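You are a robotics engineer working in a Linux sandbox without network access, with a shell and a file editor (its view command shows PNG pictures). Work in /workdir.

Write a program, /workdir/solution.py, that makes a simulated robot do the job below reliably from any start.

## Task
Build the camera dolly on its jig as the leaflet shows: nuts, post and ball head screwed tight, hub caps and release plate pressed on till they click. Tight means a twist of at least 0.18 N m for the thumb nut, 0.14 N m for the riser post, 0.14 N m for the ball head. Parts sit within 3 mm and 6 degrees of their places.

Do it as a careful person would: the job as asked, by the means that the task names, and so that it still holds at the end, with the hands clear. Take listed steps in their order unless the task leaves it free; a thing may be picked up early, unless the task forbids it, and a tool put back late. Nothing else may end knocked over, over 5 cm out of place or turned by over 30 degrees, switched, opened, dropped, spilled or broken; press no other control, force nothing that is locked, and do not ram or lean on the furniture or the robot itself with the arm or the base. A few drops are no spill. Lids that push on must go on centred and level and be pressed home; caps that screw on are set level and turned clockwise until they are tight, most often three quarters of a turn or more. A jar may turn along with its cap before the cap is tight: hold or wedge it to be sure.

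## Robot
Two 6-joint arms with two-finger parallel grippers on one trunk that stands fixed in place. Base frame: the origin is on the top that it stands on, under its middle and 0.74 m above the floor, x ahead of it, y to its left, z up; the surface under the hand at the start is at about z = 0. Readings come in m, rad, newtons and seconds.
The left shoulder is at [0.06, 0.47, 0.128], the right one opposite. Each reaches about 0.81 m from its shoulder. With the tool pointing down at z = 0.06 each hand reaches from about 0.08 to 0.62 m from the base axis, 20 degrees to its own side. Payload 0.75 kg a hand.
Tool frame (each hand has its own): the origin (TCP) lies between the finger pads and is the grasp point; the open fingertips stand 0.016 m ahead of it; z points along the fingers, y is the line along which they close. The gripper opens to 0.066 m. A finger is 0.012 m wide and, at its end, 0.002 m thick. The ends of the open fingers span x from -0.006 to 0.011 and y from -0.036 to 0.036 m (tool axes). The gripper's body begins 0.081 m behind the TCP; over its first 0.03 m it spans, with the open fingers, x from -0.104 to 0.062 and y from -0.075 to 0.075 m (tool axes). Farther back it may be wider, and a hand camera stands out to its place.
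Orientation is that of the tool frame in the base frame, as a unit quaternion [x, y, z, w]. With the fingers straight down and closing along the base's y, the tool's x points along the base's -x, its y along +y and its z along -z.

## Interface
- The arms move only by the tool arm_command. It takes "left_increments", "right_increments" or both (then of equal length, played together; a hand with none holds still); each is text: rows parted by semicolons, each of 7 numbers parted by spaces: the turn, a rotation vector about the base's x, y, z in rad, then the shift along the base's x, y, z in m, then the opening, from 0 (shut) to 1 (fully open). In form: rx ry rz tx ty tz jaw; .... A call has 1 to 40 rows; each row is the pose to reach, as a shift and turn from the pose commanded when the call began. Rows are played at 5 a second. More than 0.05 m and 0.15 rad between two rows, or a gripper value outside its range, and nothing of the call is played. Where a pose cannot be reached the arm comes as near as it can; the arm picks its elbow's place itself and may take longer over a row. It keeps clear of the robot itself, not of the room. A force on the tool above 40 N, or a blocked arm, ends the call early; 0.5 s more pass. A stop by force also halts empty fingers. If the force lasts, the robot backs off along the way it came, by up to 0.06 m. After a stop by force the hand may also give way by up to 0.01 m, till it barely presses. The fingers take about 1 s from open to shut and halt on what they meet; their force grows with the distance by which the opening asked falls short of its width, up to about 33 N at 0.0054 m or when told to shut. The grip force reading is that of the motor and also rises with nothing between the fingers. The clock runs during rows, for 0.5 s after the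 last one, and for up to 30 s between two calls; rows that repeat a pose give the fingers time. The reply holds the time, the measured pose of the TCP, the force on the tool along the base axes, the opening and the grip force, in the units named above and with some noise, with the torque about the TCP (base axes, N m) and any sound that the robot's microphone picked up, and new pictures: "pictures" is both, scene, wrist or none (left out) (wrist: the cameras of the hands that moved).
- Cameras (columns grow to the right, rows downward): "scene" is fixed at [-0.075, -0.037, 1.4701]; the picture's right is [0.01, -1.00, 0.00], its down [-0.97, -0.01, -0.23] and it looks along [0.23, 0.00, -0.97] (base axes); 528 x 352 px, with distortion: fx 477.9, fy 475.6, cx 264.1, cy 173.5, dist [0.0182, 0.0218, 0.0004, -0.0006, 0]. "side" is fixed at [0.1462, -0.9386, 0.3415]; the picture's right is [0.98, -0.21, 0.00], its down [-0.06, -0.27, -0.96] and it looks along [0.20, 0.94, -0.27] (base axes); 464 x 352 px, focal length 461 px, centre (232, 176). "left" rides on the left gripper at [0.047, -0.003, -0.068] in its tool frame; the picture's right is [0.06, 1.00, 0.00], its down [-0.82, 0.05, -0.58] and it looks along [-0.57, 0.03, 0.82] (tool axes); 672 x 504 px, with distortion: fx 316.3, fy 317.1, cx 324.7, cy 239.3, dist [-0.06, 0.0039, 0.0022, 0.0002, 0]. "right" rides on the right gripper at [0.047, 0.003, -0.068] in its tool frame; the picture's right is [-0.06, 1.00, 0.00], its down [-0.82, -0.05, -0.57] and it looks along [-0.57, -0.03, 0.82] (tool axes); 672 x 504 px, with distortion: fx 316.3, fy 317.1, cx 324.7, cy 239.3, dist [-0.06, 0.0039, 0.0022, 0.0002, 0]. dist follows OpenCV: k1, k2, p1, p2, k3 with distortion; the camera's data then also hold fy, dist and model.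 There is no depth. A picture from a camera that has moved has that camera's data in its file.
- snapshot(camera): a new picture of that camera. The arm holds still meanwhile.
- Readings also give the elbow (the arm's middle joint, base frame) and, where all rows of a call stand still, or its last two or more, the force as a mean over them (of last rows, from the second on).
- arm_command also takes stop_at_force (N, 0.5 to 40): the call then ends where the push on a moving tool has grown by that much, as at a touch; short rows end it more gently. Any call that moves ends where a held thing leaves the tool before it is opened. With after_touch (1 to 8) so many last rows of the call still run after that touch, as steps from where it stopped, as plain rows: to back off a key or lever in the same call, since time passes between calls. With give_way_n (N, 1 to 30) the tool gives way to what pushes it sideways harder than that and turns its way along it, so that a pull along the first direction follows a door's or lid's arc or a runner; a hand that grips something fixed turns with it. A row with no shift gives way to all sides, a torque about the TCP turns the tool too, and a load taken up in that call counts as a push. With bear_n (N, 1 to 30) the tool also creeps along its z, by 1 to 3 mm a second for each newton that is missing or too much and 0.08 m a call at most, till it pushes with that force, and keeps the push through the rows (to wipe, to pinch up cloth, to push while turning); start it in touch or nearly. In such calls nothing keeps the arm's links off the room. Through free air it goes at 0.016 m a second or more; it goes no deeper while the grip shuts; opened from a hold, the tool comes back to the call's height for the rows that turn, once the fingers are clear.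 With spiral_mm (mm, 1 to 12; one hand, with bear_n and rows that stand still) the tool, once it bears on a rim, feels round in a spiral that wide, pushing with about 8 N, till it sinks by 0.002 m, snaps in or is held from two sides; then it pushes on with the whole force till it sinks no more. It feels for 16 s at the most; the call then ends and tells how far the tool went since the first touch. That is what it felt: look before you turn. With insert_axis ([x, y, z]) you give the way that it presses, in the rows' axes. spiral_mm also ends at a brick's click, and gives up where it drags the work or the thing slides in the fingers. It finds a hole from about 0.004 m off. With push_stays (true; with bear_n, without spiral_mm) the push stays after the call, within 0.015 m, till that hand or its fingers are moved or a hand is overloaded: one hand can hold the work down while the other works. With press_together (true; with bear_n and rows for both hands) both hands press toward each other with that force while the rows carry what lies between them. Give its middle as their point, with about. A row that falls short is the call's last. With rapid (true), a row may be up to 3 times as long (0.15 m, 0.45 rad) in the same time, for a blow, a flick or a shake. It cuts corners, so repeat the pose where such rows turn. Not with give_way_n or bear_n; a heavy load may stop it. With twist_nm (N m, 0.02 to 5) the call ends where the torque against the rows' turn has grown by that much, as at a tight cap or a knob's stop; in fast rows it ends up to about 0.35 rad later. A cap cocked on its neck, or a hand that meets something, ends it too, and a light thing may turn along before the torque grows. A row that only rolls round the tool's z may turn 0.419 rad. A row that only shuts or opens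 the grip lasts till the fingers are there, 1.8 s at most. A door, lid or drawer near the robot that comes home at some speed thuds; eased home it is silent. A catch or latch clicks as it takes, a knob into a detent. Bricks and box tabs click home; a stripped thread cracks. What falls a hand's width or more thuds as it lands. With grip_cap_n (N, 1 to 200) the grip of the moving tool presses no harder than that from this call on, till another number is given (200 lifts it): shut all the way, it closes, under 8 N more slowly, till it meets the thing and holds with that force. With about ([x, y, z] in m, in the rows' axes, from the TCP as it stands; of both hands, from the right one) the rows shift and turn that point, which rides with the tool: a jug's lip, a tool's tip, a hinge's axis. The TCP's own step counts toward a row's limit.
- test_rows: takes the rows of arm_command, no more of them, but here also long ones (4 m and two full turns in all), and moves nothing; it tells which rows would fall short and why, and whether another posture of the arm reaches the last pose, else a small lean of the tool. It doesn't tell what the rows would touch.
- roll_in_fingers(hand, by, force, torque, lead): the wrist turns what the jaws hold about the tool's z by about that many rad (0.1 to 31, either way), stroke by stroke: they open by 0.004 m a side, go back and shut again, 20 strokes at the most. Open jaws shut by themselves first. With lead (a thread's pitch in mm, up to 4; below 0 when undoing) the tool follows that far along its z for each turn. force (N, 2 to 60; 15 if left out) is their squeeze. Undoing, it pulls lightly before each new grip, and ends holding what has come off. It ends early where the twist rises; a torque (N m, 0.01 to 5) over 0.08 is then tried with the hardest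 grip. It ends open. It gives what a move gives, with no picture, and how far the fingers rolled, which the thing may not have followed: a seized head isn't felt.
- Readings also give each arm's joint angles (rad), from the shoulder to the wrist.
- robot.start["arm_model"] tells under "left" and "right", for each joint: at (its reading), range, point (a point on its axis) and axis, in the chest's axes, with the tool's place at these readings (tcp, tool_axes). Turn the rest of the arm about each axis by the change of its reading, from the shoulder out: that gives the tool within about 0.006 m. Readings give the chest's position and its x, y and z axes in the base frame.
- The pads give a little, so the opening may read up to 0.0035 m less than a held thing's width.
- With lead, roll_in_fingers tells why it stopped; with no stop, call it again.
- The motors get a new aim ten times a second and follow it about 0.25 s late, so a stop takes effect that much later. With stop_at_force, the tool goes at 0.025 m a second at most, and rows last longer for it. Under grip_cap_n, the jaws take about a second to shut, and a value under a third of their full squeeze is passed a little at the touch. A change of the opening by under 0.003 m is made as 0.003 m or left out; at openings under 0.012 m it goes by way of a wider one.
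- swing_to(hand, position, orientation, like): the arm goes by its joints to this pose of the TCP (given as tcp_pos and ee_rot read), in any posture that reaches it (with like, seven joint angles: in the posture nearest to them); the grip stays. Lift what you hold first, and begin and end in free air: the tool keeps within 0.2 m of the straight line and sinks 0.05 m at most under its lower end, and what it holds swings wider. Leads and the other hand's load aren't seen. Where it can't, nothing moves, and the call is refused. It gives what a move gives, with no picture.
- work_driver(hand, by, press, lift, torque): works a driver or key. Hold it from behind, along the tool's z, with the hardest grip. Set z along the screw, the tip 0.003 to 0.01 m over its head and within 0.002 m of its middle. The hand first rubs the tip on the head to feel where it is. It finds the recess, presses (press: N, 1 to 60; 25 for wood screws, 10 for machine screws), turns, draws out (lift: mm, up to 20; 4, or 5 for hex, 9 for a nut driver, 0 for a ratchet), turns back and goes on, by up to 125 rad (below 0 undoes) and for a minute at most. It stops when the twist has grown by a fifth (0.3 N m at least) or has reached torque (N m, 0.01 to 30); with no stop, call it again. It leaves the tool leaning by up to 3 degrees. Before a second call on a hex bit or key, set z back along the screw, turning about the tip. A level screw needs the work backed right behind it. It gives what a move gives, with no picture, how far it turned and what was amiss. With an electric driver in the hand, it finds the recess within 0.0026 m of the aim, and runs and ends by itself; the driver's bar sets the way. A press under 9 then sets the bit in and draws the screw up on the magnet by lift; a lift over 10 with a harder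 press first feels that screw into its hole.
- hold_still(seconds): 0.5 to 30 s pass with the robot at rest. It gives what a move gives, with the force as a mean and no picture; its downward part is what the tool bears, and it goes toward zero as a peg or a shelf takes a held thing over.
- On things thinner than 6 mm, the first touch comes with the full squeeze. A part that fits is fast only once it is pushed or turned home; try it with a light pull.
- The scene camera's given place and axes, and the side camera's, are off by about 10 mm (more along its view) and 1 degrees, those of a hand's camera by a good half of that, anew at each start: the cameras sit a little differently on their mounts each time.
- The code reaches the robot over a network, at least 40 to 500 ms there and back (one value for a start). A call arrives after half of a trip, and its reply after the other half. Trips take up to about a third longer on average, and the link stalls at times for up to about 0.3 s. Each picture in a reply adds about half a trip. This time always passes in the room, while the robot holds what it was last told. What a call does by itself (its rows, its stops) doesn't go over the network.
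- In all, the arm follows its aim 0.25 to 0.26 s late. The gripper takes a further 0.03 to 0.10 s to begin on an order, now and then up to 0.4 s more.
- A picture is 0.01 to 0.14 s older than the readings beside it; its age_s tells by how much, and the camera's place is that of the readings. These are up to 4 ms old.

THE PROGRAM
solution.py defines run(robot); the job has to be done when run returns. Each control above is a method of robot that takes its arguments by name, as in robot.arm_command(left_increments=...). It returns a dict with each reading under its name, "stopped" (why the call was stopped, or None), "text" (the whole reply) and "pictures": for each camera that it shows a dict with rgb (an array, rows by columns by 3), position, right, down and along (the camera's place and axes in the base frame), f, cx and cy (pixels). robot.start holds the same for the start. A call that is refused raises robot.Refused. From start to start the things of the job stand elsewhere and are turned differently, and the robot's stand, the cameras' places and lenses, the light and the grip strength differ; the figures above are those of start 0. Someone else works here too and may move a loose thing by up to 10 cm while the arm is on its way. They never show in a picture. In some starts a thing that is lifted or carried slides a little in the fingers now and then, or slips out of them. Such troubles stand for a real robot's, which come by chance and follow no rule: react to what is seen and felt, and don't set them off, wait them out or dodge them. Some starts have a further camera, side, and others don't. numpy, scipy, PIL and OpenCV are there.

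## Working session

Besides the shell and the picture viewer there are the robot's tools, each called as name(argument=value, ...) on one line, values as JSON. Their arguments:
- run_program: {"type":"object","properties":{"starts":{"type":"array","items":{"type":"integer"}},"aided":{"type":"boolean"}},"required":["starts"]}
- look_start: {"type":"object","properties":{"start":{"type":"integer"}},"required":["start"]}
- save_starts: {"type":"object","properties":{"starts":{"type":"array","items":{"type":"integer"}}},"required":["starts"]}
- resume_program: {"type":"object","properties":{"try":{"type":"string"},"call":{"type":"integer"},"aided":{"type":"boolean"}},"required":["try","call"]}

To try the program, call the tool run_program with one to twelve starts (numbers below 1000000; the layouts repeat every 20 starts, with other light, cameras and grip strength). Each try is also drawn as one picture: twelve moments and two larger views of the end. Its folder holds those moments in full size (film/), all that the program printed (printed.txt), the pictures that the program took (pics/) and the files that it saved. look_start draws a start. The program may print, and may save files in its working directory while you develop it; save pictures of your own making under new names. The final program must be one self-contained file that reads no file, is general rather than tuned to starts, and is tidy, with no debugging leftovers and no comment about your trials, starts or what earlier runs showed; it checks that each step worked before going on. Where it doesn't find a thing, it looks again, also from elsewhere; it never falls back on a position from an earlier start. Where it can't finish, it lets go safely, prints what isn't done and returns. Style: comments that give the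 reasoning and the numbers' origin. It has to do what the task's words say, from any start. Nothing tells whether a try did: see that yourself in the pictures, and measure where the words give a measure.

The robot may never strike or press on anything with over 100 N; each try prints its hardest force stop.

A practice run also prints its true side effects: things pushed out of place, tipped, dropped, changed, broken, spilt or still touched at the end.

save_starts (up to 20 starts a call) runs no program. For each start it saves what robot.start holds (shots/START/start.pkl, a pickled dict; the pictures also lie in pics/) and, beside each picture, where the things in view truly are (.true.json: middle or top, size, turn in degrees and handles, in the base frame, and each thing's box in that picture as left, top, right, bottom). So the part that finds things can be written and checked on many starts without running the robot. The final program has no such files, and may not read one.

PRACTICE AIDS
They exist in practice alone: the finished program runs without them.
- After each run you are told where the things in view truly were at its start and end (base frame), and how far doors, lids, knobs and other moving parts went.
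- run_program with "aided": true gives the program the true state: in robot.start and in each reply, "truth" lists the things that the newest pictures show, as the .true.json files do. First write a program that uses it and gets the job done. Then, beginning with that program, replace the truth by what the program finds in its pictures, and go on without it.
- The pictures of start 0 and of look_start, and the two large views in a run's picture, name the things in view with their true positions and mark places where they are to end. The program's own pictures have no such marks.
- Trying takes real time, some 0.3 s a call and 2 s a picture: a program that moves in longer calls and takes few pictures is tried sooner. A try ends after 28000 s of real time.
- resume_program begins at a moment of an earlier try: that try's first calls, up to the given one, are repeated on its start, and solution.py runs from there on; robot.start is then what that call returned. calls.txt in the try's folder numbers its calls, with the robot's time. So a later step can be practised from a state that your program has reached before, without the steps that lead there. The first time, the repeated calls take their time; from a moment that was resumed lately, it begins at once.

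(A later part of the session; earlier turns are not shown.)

```bash
cd /workdir; cat src/f_kind.py src/h_plan.py
```

```text
# ---------------------------------------------------------------------------------------------
# The kinds of part: how they can lie and how they can be held
# ---------------------------------------------------------------------------------------------

STEEPEST = 58 * DEG     # tilted further, the hand meets the bench before the fingers meet a part


class Grasp:
    """The tool's pose T on a part: the pads' point pad (mm, tool frame) comes to at (mm, part
    frame), the fingers close along y and are pitched about it (degrees) from straight behind.
    Some grasps can mount the part. With some it is set down tipped, to fall flat by itself."""

    def __init__(self, at, y, pitch, width, pad=(3, 0, 11), cost=0.0, mounts=False, behind=EZ,
                 tip=None):
        R = axes(rot(y * pitch * DEG) @ -behind, y)
        self.T = pose(R, (at - R @ pad) * MM)
        self.width, self.cost, self.mounts, self.tip = width * MM, cost, mounts, tip


class Kind:
    """turns map the shape onto itself, and twins nearly do. rests are the directions in the
    part that point up where it can be set down; others are those in which it may be found."""

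    def __init__(self, name, shape, tint, turns, grasps, rests, others=(), twins=(), torque=0):
        self.name, self.shape, self.tint, self.torque = name, shape, tint, torque
        self.round, self.reversible = len(turns) > 4, turns[-1][2, 2] < 0
        self.turns, self.twins = (np.array([pose(R, shape.middle - R @ shape.middle) for R in Rs])
                                  for Rs in (turns, twins))
        self.grasps = [g for g in grasps if all(
            clearance(shape, np.eye(4), *finger, MM) > 0
            for finger in fingers(g.T, g.width + 3 * MM))]
        self.rests = [unit(up) for up in rests]
        self.ups = self.rests + [unit(up) for up in others]

    def lying(self, up, count):
        """Orientations with that direction up, all round the compass."""
        R = turn_onto(up, EZ) if up[2] > -0.999 else rot(EY * np.pi)
        same = sum(norm(turn[:3, :3] @ up - up) < 1e-3 for turn in self.turns)
        return [rot(EZ * 2 * np.pi * k / count) @ R for k in range(max(count // same, 1))]

    def levelled(self, T):
        """A round part's pose, spun so that its y axis is level."""
        if not self.round or abs(T[2, 2]) > 0.999:
            return T
        return pose(axes(T[:3, 2], np.cross(EZ, T[:3, 2])), T[:3, 3])


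def leaning(degrees, towards=EX):
    return EZ * np.cos(degrees * DEG) + towards * np.sin(degrees * DEG)


SPINS = [rot(EZ * k * 15 * DEG) for k in range(24)]
HALF_TURNS = [rot(axis * np.pi) for axis in (0 * EZ, EZ, EY, EX)]
PITCHES = range(-180, 180, 15)
ON_AXIS = (0, 0, 10)    # what is to be screwed is held on the axis that the wrist rolls about

# An axle that lies on its side is rolled past its tipping point (36 degrees) and let go.
AXLES = Kind('axle', AXLE, silver, HALF_TURNS,
             [Grasp((x, 0, 10.5), EY, pitch, 22, cost=abs(x) / 40, mounts=not x and abs(pitch) < 20)
              for x in (0, 14, -14, 27, -27) for pitch in (0, 15, -15, 35, -35)]
             + [Grasp((x, 5, 8), EZ, 0, 16, cost=abs(x) / 40, behind=EY,
                      tip=pose(rot(EX * 44 * DEG))) for x in (0, 20, -20)]
             + [Grasp((x, 0, 8), EY, 0, 8, pad=(3, 0, 13), cost=2) for x in (46, -46)],
             [EZ], [EY])
NUTS = Kind('thumb nut', NUT, red, SPINS,
            [Grasp((0, 0, 10), EY, 0, 28, ON_AXIS, mounts=True)]
            + [Grasp((0, 0, 9.5 if abs(pitch) <= 90 else 6.3), EY, pitch, 28, (3, 0, 12))
               for pitch in PITCHES],
            [EZ, EX, -EX], [leaning(a) for a in (25, 50, 130, 155, 180)], HALF_TURNS[2:3], 0.18)
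# Wheels and caps go on with the hand leaning outward and its camera over the pin.
WHEELS = Kind('wheel', WHEEL, orange, SPINS + [R @ HALF_TURNS[2] for R in SPINS],
              [Grasp((0, 0, 11), EY, pitch, 52, (3, 0, 8), mounts=-80 < pitch < -40)
               for pitch in range(-90, 90, 15)], [EZ, EX, -EX])
CAPS = Kind('hub cap', CAP, black, SPINS,
            [Grasp((0, 0, 8), EY, pitch, 16.3, (3.5, 0, 12.5), mounts=-80 < pitch < -40)
             for pitch in PITCHES], [EZ, EX, -EX], [-EZ], HALF_TURNS[2:3])
POSTS = Kind('riser post', POST, silver, SPINS,
             [Grasp((0, 0, 25), EY, 0, 24.8, ON_AXIS, mounts=True)]
             + [Grasp((0, 0, 21), EY, pitch, 24.8, (3, 0, 10)) for pitch in PITCHES],
             [EZ, EX, -EX], [], HALF_TURNS[2:3], 0.14)
# The ball head lies on its base's rim and its clamp's edge, 78 degrees from upright.
HEADS = Kind('ball head', HEAD, black, HALF_TURNS[:2],
             [Grasp((0, 0, 50), y, 0, width, ON_AXIS, mounts=True)
              for y, width in ((EY, 43.4), (EX, 46.7))]
             + [Grasp((0, 0, 50), y, pitch, width, (3, 0, 9), cost=1.5)
                for y, width in ((EY, 43.4), (EX, 46.7)) for pitch in PITCHES]
             + [Grasp((0, 0, 20), R[:, 0], pitch * s, 34.2, (3, 0, 10))
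                for R in SPINS[:12] for pitch in (42, 50, 65, 80, 130) for s in (1, -1)],
             [EZ] + [leaning(78, way) for way in (EX, EY, -EX, -EY)],
             [-EZ, leaning(68, unit(EX + EY)), leaning(68, unit(EX - EY))], [rot(EZ * 90 * DEG)],
             0.14)
# The plate goes on held by its ends, where the clamp's stops are lower than its rails.
PLATES = Kind('release plate', PLATE, blue, HALF_TURNS[:2],
              [Grasp((0, 0, 7), EX, 0, 40, (3, 0, 12.6), mounts=True)]
              + [Grasp((0, 0, 7), y, pitch, width, (3, 0, 14))
                 for y, width in ((EY, 34), (EX, 40)) for pitch in PITCHES],
              [EZ, EX, EY, -EX, -EY], [leaning(a, way) for a in (22, 162) for way in (EX, EY)],
              [rot(EZ * 90 * DEG), *HALF_TURNS[2:]])
DECKS = Kind('deck', DECK, lambda rgb: np.maximum(black(rgb), silver(rgb)), HALF_TURNS[:1], [], [])
COUNTS = {AXLES: 2, NUTS: 2, WHEELS: 4, CAPS: 4, POSTS: 1, HEADS: 1, PLATES: 1}


class Part:
    def __init__(self, kind, T):
        self.kind, self.shape, self.T, self.mounted = kind, kind.shape, T, False

    @property
    def middle(self):
        return carry(self.T, self.shape.middle)


# ---------------------------------------------------------------------------------------------
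# Planning: which hand takes a part how, and where it is set down to be taken anew
# ---------------------------------------------------------------------------------------------

# A way to hold a part where it is. turn is the part's symmetry that the grasp is used with, and
# slack is how far each finger stands off before it closes.
Way = collections.namedtuple('Way', 'cost arm grasp turn tool slack')
# What it costs to get a part onto its seat from some hold, and where it is set down next, if so.
Onward = collections.namedtuple('Onward', 'cost place')
SET_DOWN_COST = 4
HOVER = 45 * MM
SPOTS = [np.array([x, y * s, 0]) * MM for s in (1, -1) for x, y in [(-118, 55), (0, 105)] + [
    (x, y) for x in (-110, -42, 0, 55, 105) for y in (115, 185, 275, 340) if x or y > 200]]


class Seat:
    """A part's place: its pose on its bearer, how far out from there (mm) the two first meet,
    and how far out it still is when it has slid on and has to be screwed or pressed."""

    def __init__(self, kind, bearer, T, entry, stop=0.0):
        self.kind, self.bearer, self.on_bearer = kind, bearer, T
        self.entry, self.stop = entry * MM, stop * MM

    @property
    def T(self):
        return self.bearer.T @ self.on_bearer

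    def out(self, by):
        return self.T @ pose(p=EZ * by)

    def offset(self, T):
        """How far a part's pose is off the seat's axis, out along it, and askew."""
        D = inv(self.T) @ T
        if self.kind.reversible and D[2, 2] < 0:
            D = D @ self.kind.turns[-1]
        return norm(D[:2, 3]), D[2, 3], angle(D[:3, 2], EZ)

    def bears(self, part):
        """Whether a part is some of the way on."""
        off, out, askew = self.offset(part.T)
        return off < 3.5 * MM and -3 * MM < out < self.entry - 1.5 * MM and askew < 12 * DEG

    def rests(self, part):
        """Whether a part lies squarely on the seat, if perhaps not down in it."""
        off, out, askew = self.offset(part.T)
        return off < 2 * MM and out < self.entry + 1.5 * MM and askew < 10 * DEG

    def is_home(self, part):
        """The task allows 3 mm and 6 degrees."""
        off, out, askew = self.offset(part.T)
        return max(off, abs(out)) < 2.5 * MM and askew < 5.5 * DEG


class Planner(Scene):
    def backed(self, arm, tool, by=HOVER, lean=12 * DEG):
        T = shifted(tool, -tool[:3, 2] * by)
        return arm.leaned(T, lean if arm.solve(T) is not None else 12 * DEG)

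    def strain(self, arm, tool, lean):
        """The tool's pose, leaned if need be, and how awkward it is; None if out of reach."""
        leaned = arm.leaned(tool, lean)
        q = arm.solve(leaned, 0.15)
        if q is None or q[2] < arm.crook + 0.22:
            return None
        margins = np.r_[q - arm.limits[:, 0], arm.limits[:, 1] - q, q[4] - 0.2, q[2] - arm.crook]
        return leaned, (20 * angle(leaned[:3, 2], tool[:3, 2]) + 0.1 * abs(q[5])
                        + 8 * np.sum(np.maximum(0.6 - margins, 0) ** 2))

    def elbow_room(self, arm, grasp, tool, things):
        """The slack that leaves the fingers most room on their way in, and that room."""
        poses = [arm.solve(self.backed(arm, tool, by)) for by in (0, 12 * MM, 27 * MM, HOVER)]
        best = (0, 0)
        for slack in (5 * MM, 3.5 * MM, 2 * MM) if all(q is not None for q in poses) else ():
            room = slack
            for q in poses:
                if room > best[1]:
                    room = self.room(arm.body(q, min(grasp.width + 2 * slack, OPEN)), things,
                                     room, 4 * MM)
            best = max(best, (slack, room), key=lambda b: b[1])
            if room == slack:
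                break
        return best

    def way(self, arm, grasp, part, poses, limit=np.inf, seat=None):
        """The best way to hold a part with a grasp at any of the (turn, pose) given, or None."""
        options, best, screw = [], None, seat and part.kind.torque
        for turn, T in poses:
            tool = T @ grasp.T
            tilt = np.arccos(np.clip(-tool[2, 2], -1, 1))
            cost = grasp.cost + (tilt / (35 * DEG)) ** 2 + 6 * tool[2, 1] ** 2
            level = abs(tool[2, 1]) < 0.6 or grasp.tip is not None
            if tilt < STEEPEST and level and cost < limit:
                reach = self.strain(arm, tool, (2.5 if screw else 4) * DEG)
                if reach and screw:     # the first stroke must be long enough to catch the thread
                    roll = arm.roll(arm.solve(reach[0]))
                    reach = (reach[0], reach[1] + 0.5 * (roll + 3)) if roll < 0 else None
                if reach:
                    options.append((cost + reach[1], turn, reach[0]))
        things = [(shape, T) for shape, T in self.obstacles(arm, part, other_arm=False)
                  if not seat or shape is not seat.bearer.shape] if options else []
        for cost, turn, tool in sorted(options, key=lambda option: option[0]):
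            if cost < limit:
                slack, room = self.elbow_room(arm, grasp, tool, things)
                cost += (5 - room / MM) ** 2 / 3
                if room > 0.3 * MM and cost < limit:
                    best, limit = Way(cost, arm, grasp, turn, tool, slack), cost
        return best

    def way_at(self, arm, grasp, part, T, limit=np.inf, setting_down=False):
        poses = [(turn, T @ turn) for turn in part.kind.turns]
        if setting_down and grasp.tip is not None:
            poses = [(turn, rested(part.shape, T @ grasp.tip)) for turn, T in poses]
        return self.way(arm, grasp, part, poses, limit)

    def way_on(self, arm, grasp, part, seat):
        """A screwed part may go on at any angle."""
        turns = [pose(R) for R in SPINS] if part.kind.torque else part.kind.turns
        return self.way(arm, grasp, part, [(turn, seat.T @ turn) for turn in turns],
                        seat=seat) if grasp.mounts else None

    def places(self, part, rests):
        """Poses on free spots of the mat in which a part can be set down."""
        things = self.obstacles(self.arms[0], part, other_arm=False)
        places = [rested(part.shape, pose(R, spot - R @ part.shape.middle))
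                  for spot in SPOTS if all(norm(spot - p) > 0.04 for p in self.taken)
                  for up in rests for R in part.kind.lying(up, 8)]
        return [part.kind.levelled(T) for T in places
                if np.all(np.abs(carry(T, part.shape.corners)[:, :2]) < MAT_HALF - 5 * MM)
                and self.room([(part.shape, T)], things, 12 * MM, 13 * MM) >= 12 * MM]

    def via_set_down(self, part, onward, rests, holds):
        """What each of the holds costs if the part is set down and then goes on as in onward."""
        places = []
        for T in self.places(part, rests):
            cost = np.inf
            for (arm, grasp), rest in sorted(onward.items(), key=lambda item: item[1].cost):
                way = self.way_at(arm, grasp, part, T, cost - rest.cost)
                cost = way.cost + rest.cost if way else cost
            # The middle of the mat is where a part that falls is least likely to be lost.
            places.append(Onward(cost + SET_DOWN_COST + 2 * norm(T[:2, 3]), T))
        found = {}
        for cost, T in sorted(places, key=lambda place: place.cost):
            for arm, grasp in holds if cost < np.inf else ():
                limit = found[arm, grasp].cost - 0.5 if (arm, grasp) in found else np.inf
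                way = self.way_at(arm, grasp, part, T, limit - cost, True)
                if way:
                    found[arm, grasp] = Onward(cost + way.cost, T)
        return found

    def plan(self, seat, parts, arms):
        """The part to take for a seat, the way to take it, and where to set it down, if at all."""
        kind = seat.kind
        holds = list(itertools.product(self.arms, kind.grasps))
        picks, plans = {}, []
        for part in parts:
            part.T = kind.levelled(part.T)
            ways = [self.way_at(*hold, part, part.T) for hold in holds]
            picks[part] = {(way.arm, way.grasp): way for way in ways if way}
        for set_downs in range(3):
            for part in parts:
                ways = [self.way_on(*hold, part, seat) for hold in holds if hold[0] in arms]
                onward = {(way.arm, way.grasp): Onward(way.cost, None) for way in ways if way}
                if set_downs == 2:
                    onward = self.via_set_down(part, onward, kind.rests[:1], holds)
                if set_downs:
                    onward = self.via_set_down(part, onward, kind.rests if set_downs == 2
                                               else kind.rests[:1], picks[part])
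                # A way that has failed before counts for less each time. A part beside the jig
                # goes first, before others are mounted over it.
                urge = 3 * (abs(part.middle[1]) < 0.11)
                plans += [(way.cost + onward[hold].cost + 2 * self.failures[hold] - urge,
                           set_downs, part, way, onward[hold].place)
                          for hold, way in picks[part].items() if hold in onward]
            best = min(plans, key=lambda plan: plan[0], default=None)
            if best and best[0] < (9, 30, np.inf)[set_downs]:
                trace('plan', kind.name, best[1], '%.1f' % best[0], best[3].arm.name, 'pick %.1f slack %.1f tilt %.0f' % (best[3].cost, best[3].slack * 1e3, angle(best[3].tool[:3, 2], -EZ) / DEG), best[2].middle * 1e3, None if best[4] is None else best[4][:3, 3] * 1e3)
                return best[2:]
        raise Trouble(f'there is no way to take a {kind.name} to its place')
```

```bash
cd /workdir; cat src/g_scene.py
```

```text
# ---------------------------------------------------------------------------------------------
# The scene: what is where, and the ways through it
# ---------------------------------------------------------------------------------------------

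# Hand poses (x, y, z in mm and yaw in degrees; mirrored for the right hand) from which the
# cameras, looking straight down, show every spot of the mat and round it at least twice.
SURVEY = [(-10, 100, 190, 180), (70, 90, 220, 180), (80, 330, 200, -90), (10, 370, 220, -120),
          (-50, 300, 190, 0), (-20, 290, 200, 120)]
WORK_AREA = np.array([0.30, 0.56])
Match = collections.namedtuple('Match', 'T score weight')
AMPLE = 25 * MM     # room kept on the way: fast moves cut their corners by a centimetre or more


class Scene:
    def __init__(self, robot):
        self.arms = [Arm(robot, 'left'), Arm(robot, 'right')]
        self.parts, self.deck, self.leaflet = [], Part(DECKS, np.eye(4)), pose(p=[0.17, 0, 0])
        self.decoys = []        # things that looked like parts and are none
        self.taken = []         # spots of the mat that turned out not to be free
        self.failures = collections.Counter()       # by (arm, grasp)
        self.last_seen = {}     # by kind: where a part that went missing was last

    def other(self, arm):
        return self.arms[arm is self.arms[0]]

    def loose(self, kind):
        return [part for part in self.parts if part.kind is kind and not part.mounted]

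    # -- room to move -------------------------------------------------------------------------

    def fixtures(self):
        return [(shape, np.eye(4)) for shape in (JIG, *CRADLES)] + [(DECK, self.deck.T)]

    def obstacles(self, arm, but=None, other_arm=True):
        other = self.other(arm)
        return [*self.fixtures(), (LEAFLET, self.leaflet), (STAND, arm.base),
                *(other.body(other.q, other.width) if other_arm else []),
                *[(part.shape, part.T) for part in self.parts if part is not but]]

    def room(self, movers, things, enough, skim=0.0):
        """The movers' least gap to the things and (with skim added) to the ground, as far as it
        is under enough. The bulk of hand and arm is known less well, and is given 6 mm more."""
        centres = np.array([carry(T, shape.middle) for shape, T in things])
        radii = np.array([shape.radius for shape, _ in things])
        for shape, T in movers:
            more = 6 * MM if shape in (HAND, FOREARM) else 0
            P = carry(T, shape.probes)
            height = (P[:, 2] - ground(P, 2 * MM)).min() - more
            enough = min(enough, height + skim * (height > -MM / 2))
            apart = np.linalg.norm(centres - carry(T, shape.middle), axis=1) - radii - shape.radius
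            for k in np.flatnonzero(apart < enough + more):
                if enough > 0:
                    enough = clearance(shape, T, *things[k], enough + more) - more
        return enough

    def travel(self, arm, T, **options):
        """Takes the tool to T by the lowest way that has ample room."""
        goal, start = arm.solve(T), arm.tool()
        if goal is None:
            raise Trouble('a pose is out of reach')
        things, width = self.obstacles(arm, arm.held), max(arm.width, arm.jaw)

        def room_at(q):
            load = [(arm.held.shape, arm.tool(q) @ arm.grip)] if arm.held else []
            return self.room(arm.body(q, width) + load, things, AMPLE)

        ends, ways = [(start[:3, 3], room_at(arm.q)), (T[:3, 3], room_at(goal))], []
        # Any but a short way passes over whatever may have been moved into it: wheels are tallest.
        short = norm(gap(T, start)[:2]) < 0.04
        for height in [0] * short + [0.1, 0.125, 0.15, 0.18, 0.21, 0.25, 0.29]:
            stops = [arm.solve(arm.drawn_in(shifted(end, EZ * (height - end[2, 3]))), 0)
                     for end in (start, T) if end[2, 3] < height - 0.01]
            stops = [arm.q] + [q for q in stops if q is not None] + [goal]
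            path = [q for a, b in zip(stops, stops[1:]) for q in arm.joint_path(a, b)]
            # Near its ends, the way can't have much more room than they have.
            lack = max(min(AMPLE, *[room + norm(arm.tool(q)[:3, 3] - p) / 3 for p, room in ends])
                       - room_at(q) for q in path)
            ways.append((lack, height, path))
            if lack < 3 * MM:
                break
        lack, _, path = min(ways)
        if lack > 18 * MM:
            raise Trouble('there is no clear way')
        arm.expect(arm.follow(path, **options))

    def park(self, arm):
        """Puts an idle arm out of the other's way."""
        T = arm.tool()
        if T[1, 3] * arm.side < 0.27 or T[2, 3] < 0.12:
            R = turn_onto(T[:3, 2], -EZ) @ T[:3, :3]
            R = R if arm.solve(pose(R, [0, 0.33 * arm.side, 0.17])) is not None else DOWN
            self.travel(arm, pose(R, [0, 0.33 * arm.side, 0.17]))

    # -- looking ------------------------------------------------------------------------------

    def picture(self, arm, free=True):
        view, other = arm.view(free), self.other(arm)
        view.robot = [*other.body(other.q, other.width), (STAND, arm.base)]
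        return view

    def evidence(self, view, tint, but=None):
        """For each pixel, from -1 to 1, whether it shows something unknown of that tint."""
        like = [*fingers(view.tool, view.width), (LEAFLET, self.leaflet)]
        unlike = []
        (like if tint is black else unlike).extend([*view.robot, (DECK, self.deck.T)])
        (like if tint is orange else unlike).extend(self.fixtures()[:-1])
        for part in self.parts:
            if part is not but:
                (like if part.kind.tint is tint else unlike).append((part.shape, part.T))
        e = 2 * tint(view.smooth) - 1
        e = np.where(silhouette(view, unlike), np.maximum(e, 0), e)
        return np.where(grown(silhouette(view, like), 2), 0, e).astype(np.float32)

    def blockers(self, point, but=None):
        things = [*self.fixtures(), *[(p.shape, p.T) for p in self.parts if p is not but]]
        return [(shape, T) for shape, T in things if shape not in CRADLES
                and norm(carry(T, shape.middle) - point) < shape.radius + 0.05]

    def match(self, kind, T, seen, cov, blockers, reaches=(8, 6, 4, 3, 2, 2)):
        """Fits a part to views and their evidence. Of two fits to one thing, the one that
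        accounts for more edge weighs more."""
        T, edges, length = fit(kind.shape, kind.tint, T, [v for v, _ in seen], cov, reaches,
                               blockers)
        pro, told = np.sum([agreement(*pair, kind.shape, T) for pair in seen], axis=0)
        filled = max(pro, 0) / (told + 20)
        return Match(T, np.sqrt(edges * length / (length + 5) * filled),
                     (edges - 0.3) * length * filled)

    def guesses(self, kind, view, evidence, pixel, raised):
        """The likeliest ways in which a part could lie at a pixel, by its silhouette."""
        shape = kind.shape

        def lying_at(pixel, R):
            T = pose(R, EZ * 0.02 - R @ shape.middle)
            for _ in range(2):
                height = carry(T, shape.middle)[2]
                T = pose(R, view.on_level([pixel], height)[0] - R @ shape.middle)
                T = shifted(T, EZ * (DECK_Z - carry(T, shape.corners)[:, 2].min())) \
                    if raised else rested(shape, T)
            return T

        distance = norm(view.on_level([pixel], 0.02)[0] - view.T[:3, 3])
        scale = 20 / (shape.radius * view.f / distance)     # the part spans about 40 pixels
        patch = cv2.warpAffine(cv2.GaussianBlur(evidence, (0, 0), 0.4 / scale),
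                               np.c_[np.eye(2) * scale, 44 - pixel * scale], (89, 89))
        found = []
        for up in kind.ups:
            tried = []
            for R in kind.lying(up, 32 if kind is AXLES else 16):
                inside = silhouette(view, [(shape, lying_at(pixel, R))], (61, 61),
                                    pixel - 30 / scale, scale)
                stencil = np.float32(1.5 * inside - 0.5 * grown(inside, 3))
                _, score, _, (x, y) = cv2.minMaxLoc(cv2.matchTemplate(patch, stencil, cv2.TM_CCORR))
                told = np.abs(stencil) * (0.3 + 0.7 * np.abs(patch[y:y + 61, x:x + 61]))
                tried.append((score / (told.sum() + 1), R, np.array([x, y]) - 14))
            found += sorted(tried, key=lambda f: -f[0])[:3]
        least = max(0.4, max(f[0] for f in found) - 0.15)
        return [lying_at(pixel + shift / scale, R) for score, R, shift in found if score > least]

    def seated(self, kind, T, seen, blockers):
        """A fit made exact by the ground, if the part stands on it: flat, where that fits."""
        shape, down = kind.shape, rested(kind.shape, T)
        if abs(down[2, 3] - T[2, 3]) > 4 * MM:
            return T
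        free = self.match(kind, down, seen, spread(3, 0.5, 3, 4), blockers)
        up = T[2, :3]
        face = unit(np.round(up) if not kind.round else
                    up * ([0, 0, 1] if abs(up[2]) > 0.7 else [1, 1, 0]))
        if angle(up, face) < 12 * DEG:
            R = turn_onto(T[:3, :3] @ face, EZ) @ T[:3, :3]
            flat = rested(shape, pose(R, carry(T, shape.middle) - R @ shape.middle))
            flat = self.match(kind, flat, seen, spread(3, 0.1, 0.2, 4), blockers)
            if flat.weight > 0.85 * free.weight:
                return flat.T
        return free.T

    def best_views(self, seen, p):
        return sorted((pair for pair in seen if in_sight(pair[0], p[None])[0]),
                      key=lambda pair: norm(pair[0].T[:3, 3] - p))[:3]

    def spot_in_cradles(self, views):
        """Notes the wheels and caps that lie in their cradles, the caps' mouths to the deck."""
        for kind, cradles in ((WHEELS, CRADLES[:4]), (CAPS, CRADLES[4:])):
            seen = [(view, self.evidence(view, kind.tint)) for view in views]
            for cradle in cradles:
                R = axes(EY * np.sign(cradle.middle[1]), EX)
                T = rested(kind.shape, pose(R, cradle.middle - R @ kind.shape.middle))
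                pairs = self.best_views(seen, T[:3, 3])
                if pairs:
                    found = self.match(kind, T, pairs, spread(1.5, 0.2, 1, 3), [], (4, 3, 2, 2))
                    if found.score > 0.5:
                        self.parts.append(Part(kind, found.T))

    def spot(self, kind, views):
        """Looks for the parts of a kind that aren't known, and notes those that it finds."""
        wanted = COUNTS[kind] - sum(part.kind is kind for part in self.parts)
        seen = [(view, self.evidence(view, kind.tint)) for view in views] if wanted else []
        size = np.sort(kind.shape.high - kind.shape.low)
        blobs, found, tried = [], [], []
        for view, evidence in seen:
            mask = cv2.morphologyEx(np.uint8(evidence > 0), cv2.MORPH_OPEN, np.ones((3, 3)))
            mask = cv2.morphologyEx(mask, cv2.MORPH_CLOSE, np.ones((5, 5)))
            _, _, stats, centres = cv2.connectedComponentsWithStats(mask)
            for area, pixel in zip(stats[1:, 4], centres[1:]):
                p = view.on_level([pixel], 0.02)[0]
                distance = norm(p - view.T[:3, 3])
                share = area / (view.f / distance) ** 2 / (0.65 * size[1] * size[2])
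                if np.all(np.abs(p[:2]) < WORK_AREA) and distance < 0.42 and 0.2 < share < 4:
                    blobs.append((distance + 0.2 * abs(np.log(share)), p, view, evidence, pixel))
        for _, p, view, evidence, pixel in sorted(blobs, key=lambda blob: blob[0]):
            near = lambda q: norm((p - q)[:2]) < 0.8 * kind.shape.radius
            if sum(map(near, tried)) > 2 or any(near(part.middle) and score > 0.7
                                                for score, part in found):
                continue
            tried.append(p)
            guesses = self.guesses(kind, view, evidence, pixel, False)
            if np.all(np.abs(view.on_level([pixel], 0.055)[0, :2]) < [0.1, 0.05]):
                guesses += self.guesses(kind, view, evidence, pixel, True)
            pairs, blockers = self.best_views(seen, p) or [(view, evidence)], self.blockers(p)
            fits = [self.match(kind, T, pairs, spread(5, 4, 10, 10), blockers) for T in guesses]
            best = max(fits, key=lambda f: f.weight, default=None)
            if best and best.score > 0.5:
                part = Part(kind, self.seated(kind, best.T, pairs, blockers))
                # Other things lie about on the bench, so far from the mat a fit counts less.
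                beyond = np.max(np.abs(part.middle[:2]) - MAT_HALF) > 0.06
                decoy = any(k is kind and norm(q - part.middle) < 0.012 for k, q in self.decoys)
                found.append((best.score - 0.12 * beyond - 0.3 * decoy, part))
        for score, part in sorted(found, key=lambda f: -f[0]):
            if all(norm(part.middle - known.middle) > 0.8 * kind.shape.radius
                   for known in self.loose(kind)):
                trace('spot', kind.name, '%.2f' % score, part.middle * 1e3, part.T[2, :3], wanted)
                if wanted and score > 0.47:
                    self.parts.append(part)
                    wanted -= 1
                elif not wanted:
                    self.decoys.append((kind, part.middle))
        return found

    def track(self, part, views, cov, wider, lying=False):
        """Follows a part into new views, trying further afield if it isn't where it was. For
        one that lies about, the ground and its twins are heeded. Returns if it was found."""
        kind, blockers = part.kind, self.blockers(part.middle, part)
        seen = [(view, self.evidence(view, kind.tint, part)) for view in views]
        best = self.match(kind, part.T, seen, cov, blockers)
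        first = best.score
        if best.score < 0.62:
            steps = np.random.default_rng(0).multivariate_normal(np.zeros(6), wider, 24)
            other = max((self.match(kind, nudged(part.T, step), seen, cov + wider, blockers,
                                    (16, 12, 8, 6, 4, 3, 2, 2)) for step in steps),
                        key=lambda f: f.score)
            best = other if other.score > best.score + 0.05 else best
        for twin in [twin for twin in kind.twins if lying or twin[2, 2] > 0]:
            other = self.match(kind, best.T @ twin, seen, cov, blockers)
            trace('   twin %.1f %.1f' % (best.weight, other.weight))
            best = other if other.weight > 1.1 * abs(best.weight) else best
        T = self.seated(kind, best.T, seen, blockers) if lying else best.T
        trace('  track', kind.name, '%.2f %.2f' % (first, best.score), gap(T, part.T) * 1e3, 'tilt %.1f' % (angle(T[:3, 2], EZ) / DEG))
        picture_of(views[-1], part.shape, T, kind.name + ' %.2f' % best.score)
        if best.score > 0.42:
            part.T = T
        return best.score > 0.42

    def track_lying(self, part, view):
        return self.track(part, [view], spread(3, 1.5, 4, 6), spread(7, 1, 3, 12), True)

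    def track_deck(self, views):
        """The deck has some play in its jig, and a knock can leave it riding on the jig's wall.
        So a poor fit is started anew from all round, with more freedom."""
        blockers = [(part.shape, part.T) for part in self.parts] + [(JIG, np.eye(4))]

        def fitted(T, cov):
            return fit(DECK, DECKS.tint, T, views, cov, (8, 6, 4, 3, 2, 2), blockers)

        level = pose(turn_onto(self.deck.T[:3, 2], EZ) @ self.deck.T[:3, :3],
                     self.deck.T[:3, 3] * [1, 1, 0])
        T, edges, length = fitted(level, spread(1, 0.05, 0.05, 0.7))
        if edges < 0.4:
            other = max((fitted(pose(rot(EZ * yaw * DEG), EY * y * MM), spread(2, 1, 2, 1.5))
                         for y, yaw in itertools.product((-4, -2, 0, 2, 4), (-2, 0, 2))),
                        key=lambda f: f[1])
            trace('  deck first %.2f other %.2f' % (edges, other[1]))
            T, edges, length = other if other[1] > edges + 0.15 else (T, edges, length)
        trace('  deck %.2f %.0f' % (edges, length), gap(T, np.eye(4)) * 1e3)
        picture_of(views[0], DECK, T, 'deck %.2f' % edges)
        if edges > 0.25:
            for part in self.parts:
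                part.T = T @ inv(self.deck.T) @ part.T if part.mounted else part.T
            self.deck.T = T

    def find_leaflet(self, views):
        """Fits the card's foot, then its ends, to where paper begins in the pictures."""
        papers = [silver(view.smooth) for view in views]

        def step(T, inner, outer):
            total = 0
            for view, paper in zip(views, papers):
                pixels = view.project(carry(T, np.array([inner, outer])))
                ok = np.all((pixels > 0) & (pixels < np.array(paper.shape[::-1]) - 1), (0, 2))
                x, y = pixels[:, ok].astype(int).T
                total += (paper[y, x] @ [1, -1]).sum()
            return total

        up, foot = leaning(29), np.outer(np.linspace(-0.15, 0.15, 40), EY)
        T = max((pose(rot(EZ * yaw * DEG), EX * x) for yaw in range(-9, 10)
                 for x in np.arange(0.14, 0.26, 0.003)),
                key=lambda T: step(T, foot + up * 0.004, foot - EX * 0.003))
        side = np.outer(np.linspace(0.005, 0.12, 30), up)
        inner, outer = (np.r_[side + EY * y, side - EY * y] for y in (0.206, 0.214))
        self.leaflet = max((T @ pose(p=EY * y) for y in np.arange(-0.15, 0.15, 0.003)),
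                           key=lambda T: step(T, inner, outer))

    def tour(self, arms):
        """Pictures of the whole work area, which also calibrate the arms."""
        views = []
        for arm in arms:
            self.park(self.other(arm))
            for x, y, z, yaw in SURVEY:
                R = rot(EZ * yaw * arm.side * DEG) @ rot(EY * 30 * DEG) @ DOWN
                self.travel(arm, arm.drawn_in(pose(R, np.array([x, y * arm.side, z]) * MM)),
                            picture=True)
                views.append(self.picture(arm))
        for view in views:
            if not view.on_grid:
                view.arm.locate(view, True)
        return views

    def look_at(self, arm, point, distance, unlike=()):
        """A view of a point, past the fingers, from another side than the views given."""
        things, choices = self.obstacles(arm), []
        ray = np.array([0, -np.sin(14 * DEG), np.cos(14 * DEG)])
        for spin, tilt in itertools.product(SPINS[::2], (-15, 0, 20)):
            C = pose(spin @ rot(EY * tilt * DEG) @ DOWN) @ arm.camera
            sight = C[:3, :3] @ ray
            T = pose(C[:3, :3], point - sight * distance) @ inv(arm.camera)
            q = arm.solve(T, 0.15)
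            if q is not None:
                parallax = min([angle(sight, point - v.T[:3, 3]) for v in unlike], default=1)
                choices.append((np.abs(q - arm.q).max() + 12 * max(0.7 - parallax, 0), T, q))
        for _, T, q in sorted(choices, key=lambda c: c[0]):
            if self.room(arm.body(q, arm.jaw), things, 0.02) >= 0.015:
                self.travel(arm, T, picture=True)
                return self.picture(arm)
        return None

    def look_round(self, point, distance):
        """Two views of a point, by the nearer arm."""
        arm = min(self.arms, key=lambda a: norm(carry(a.base, a.shoulder) - point))
        self.park(self.other(arm))
        arm.jaw, views = OPEN, []
        for _ in range(2):
            view = self.look_at(arm, point, distance, views)
            views += [view] if view else []
        return views

    def survey(self):
        for arm in self.arms:
            self.picture(arm)
            arm.resync()
        views = self.tour(self.arms)
        self.find_leaflet(views)
        self.track_deck(views)
        self.spot_in_cradles(views)
        for kind in (WHEELS, NUTS, PLATES, AXLES, POSTS, CAPS, HEADS):
            self.spot(kind, views)

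    def search(self, kind, near):
        """Finds a part that isn't known: round where it was last, or else anywhere."""
        known = len(self.loose(kind))
        for views in ([lambda: self.look_round(near * [1, 1, 0], 0.27)] * (near is not None)
                      + [lambda: self.tour(self.arms)]):
            self.spot(kind, views())
            if len(self.loose(kind)) > known:
                return
        raise Trouble(f'no {kind.name} is to be seen')
```

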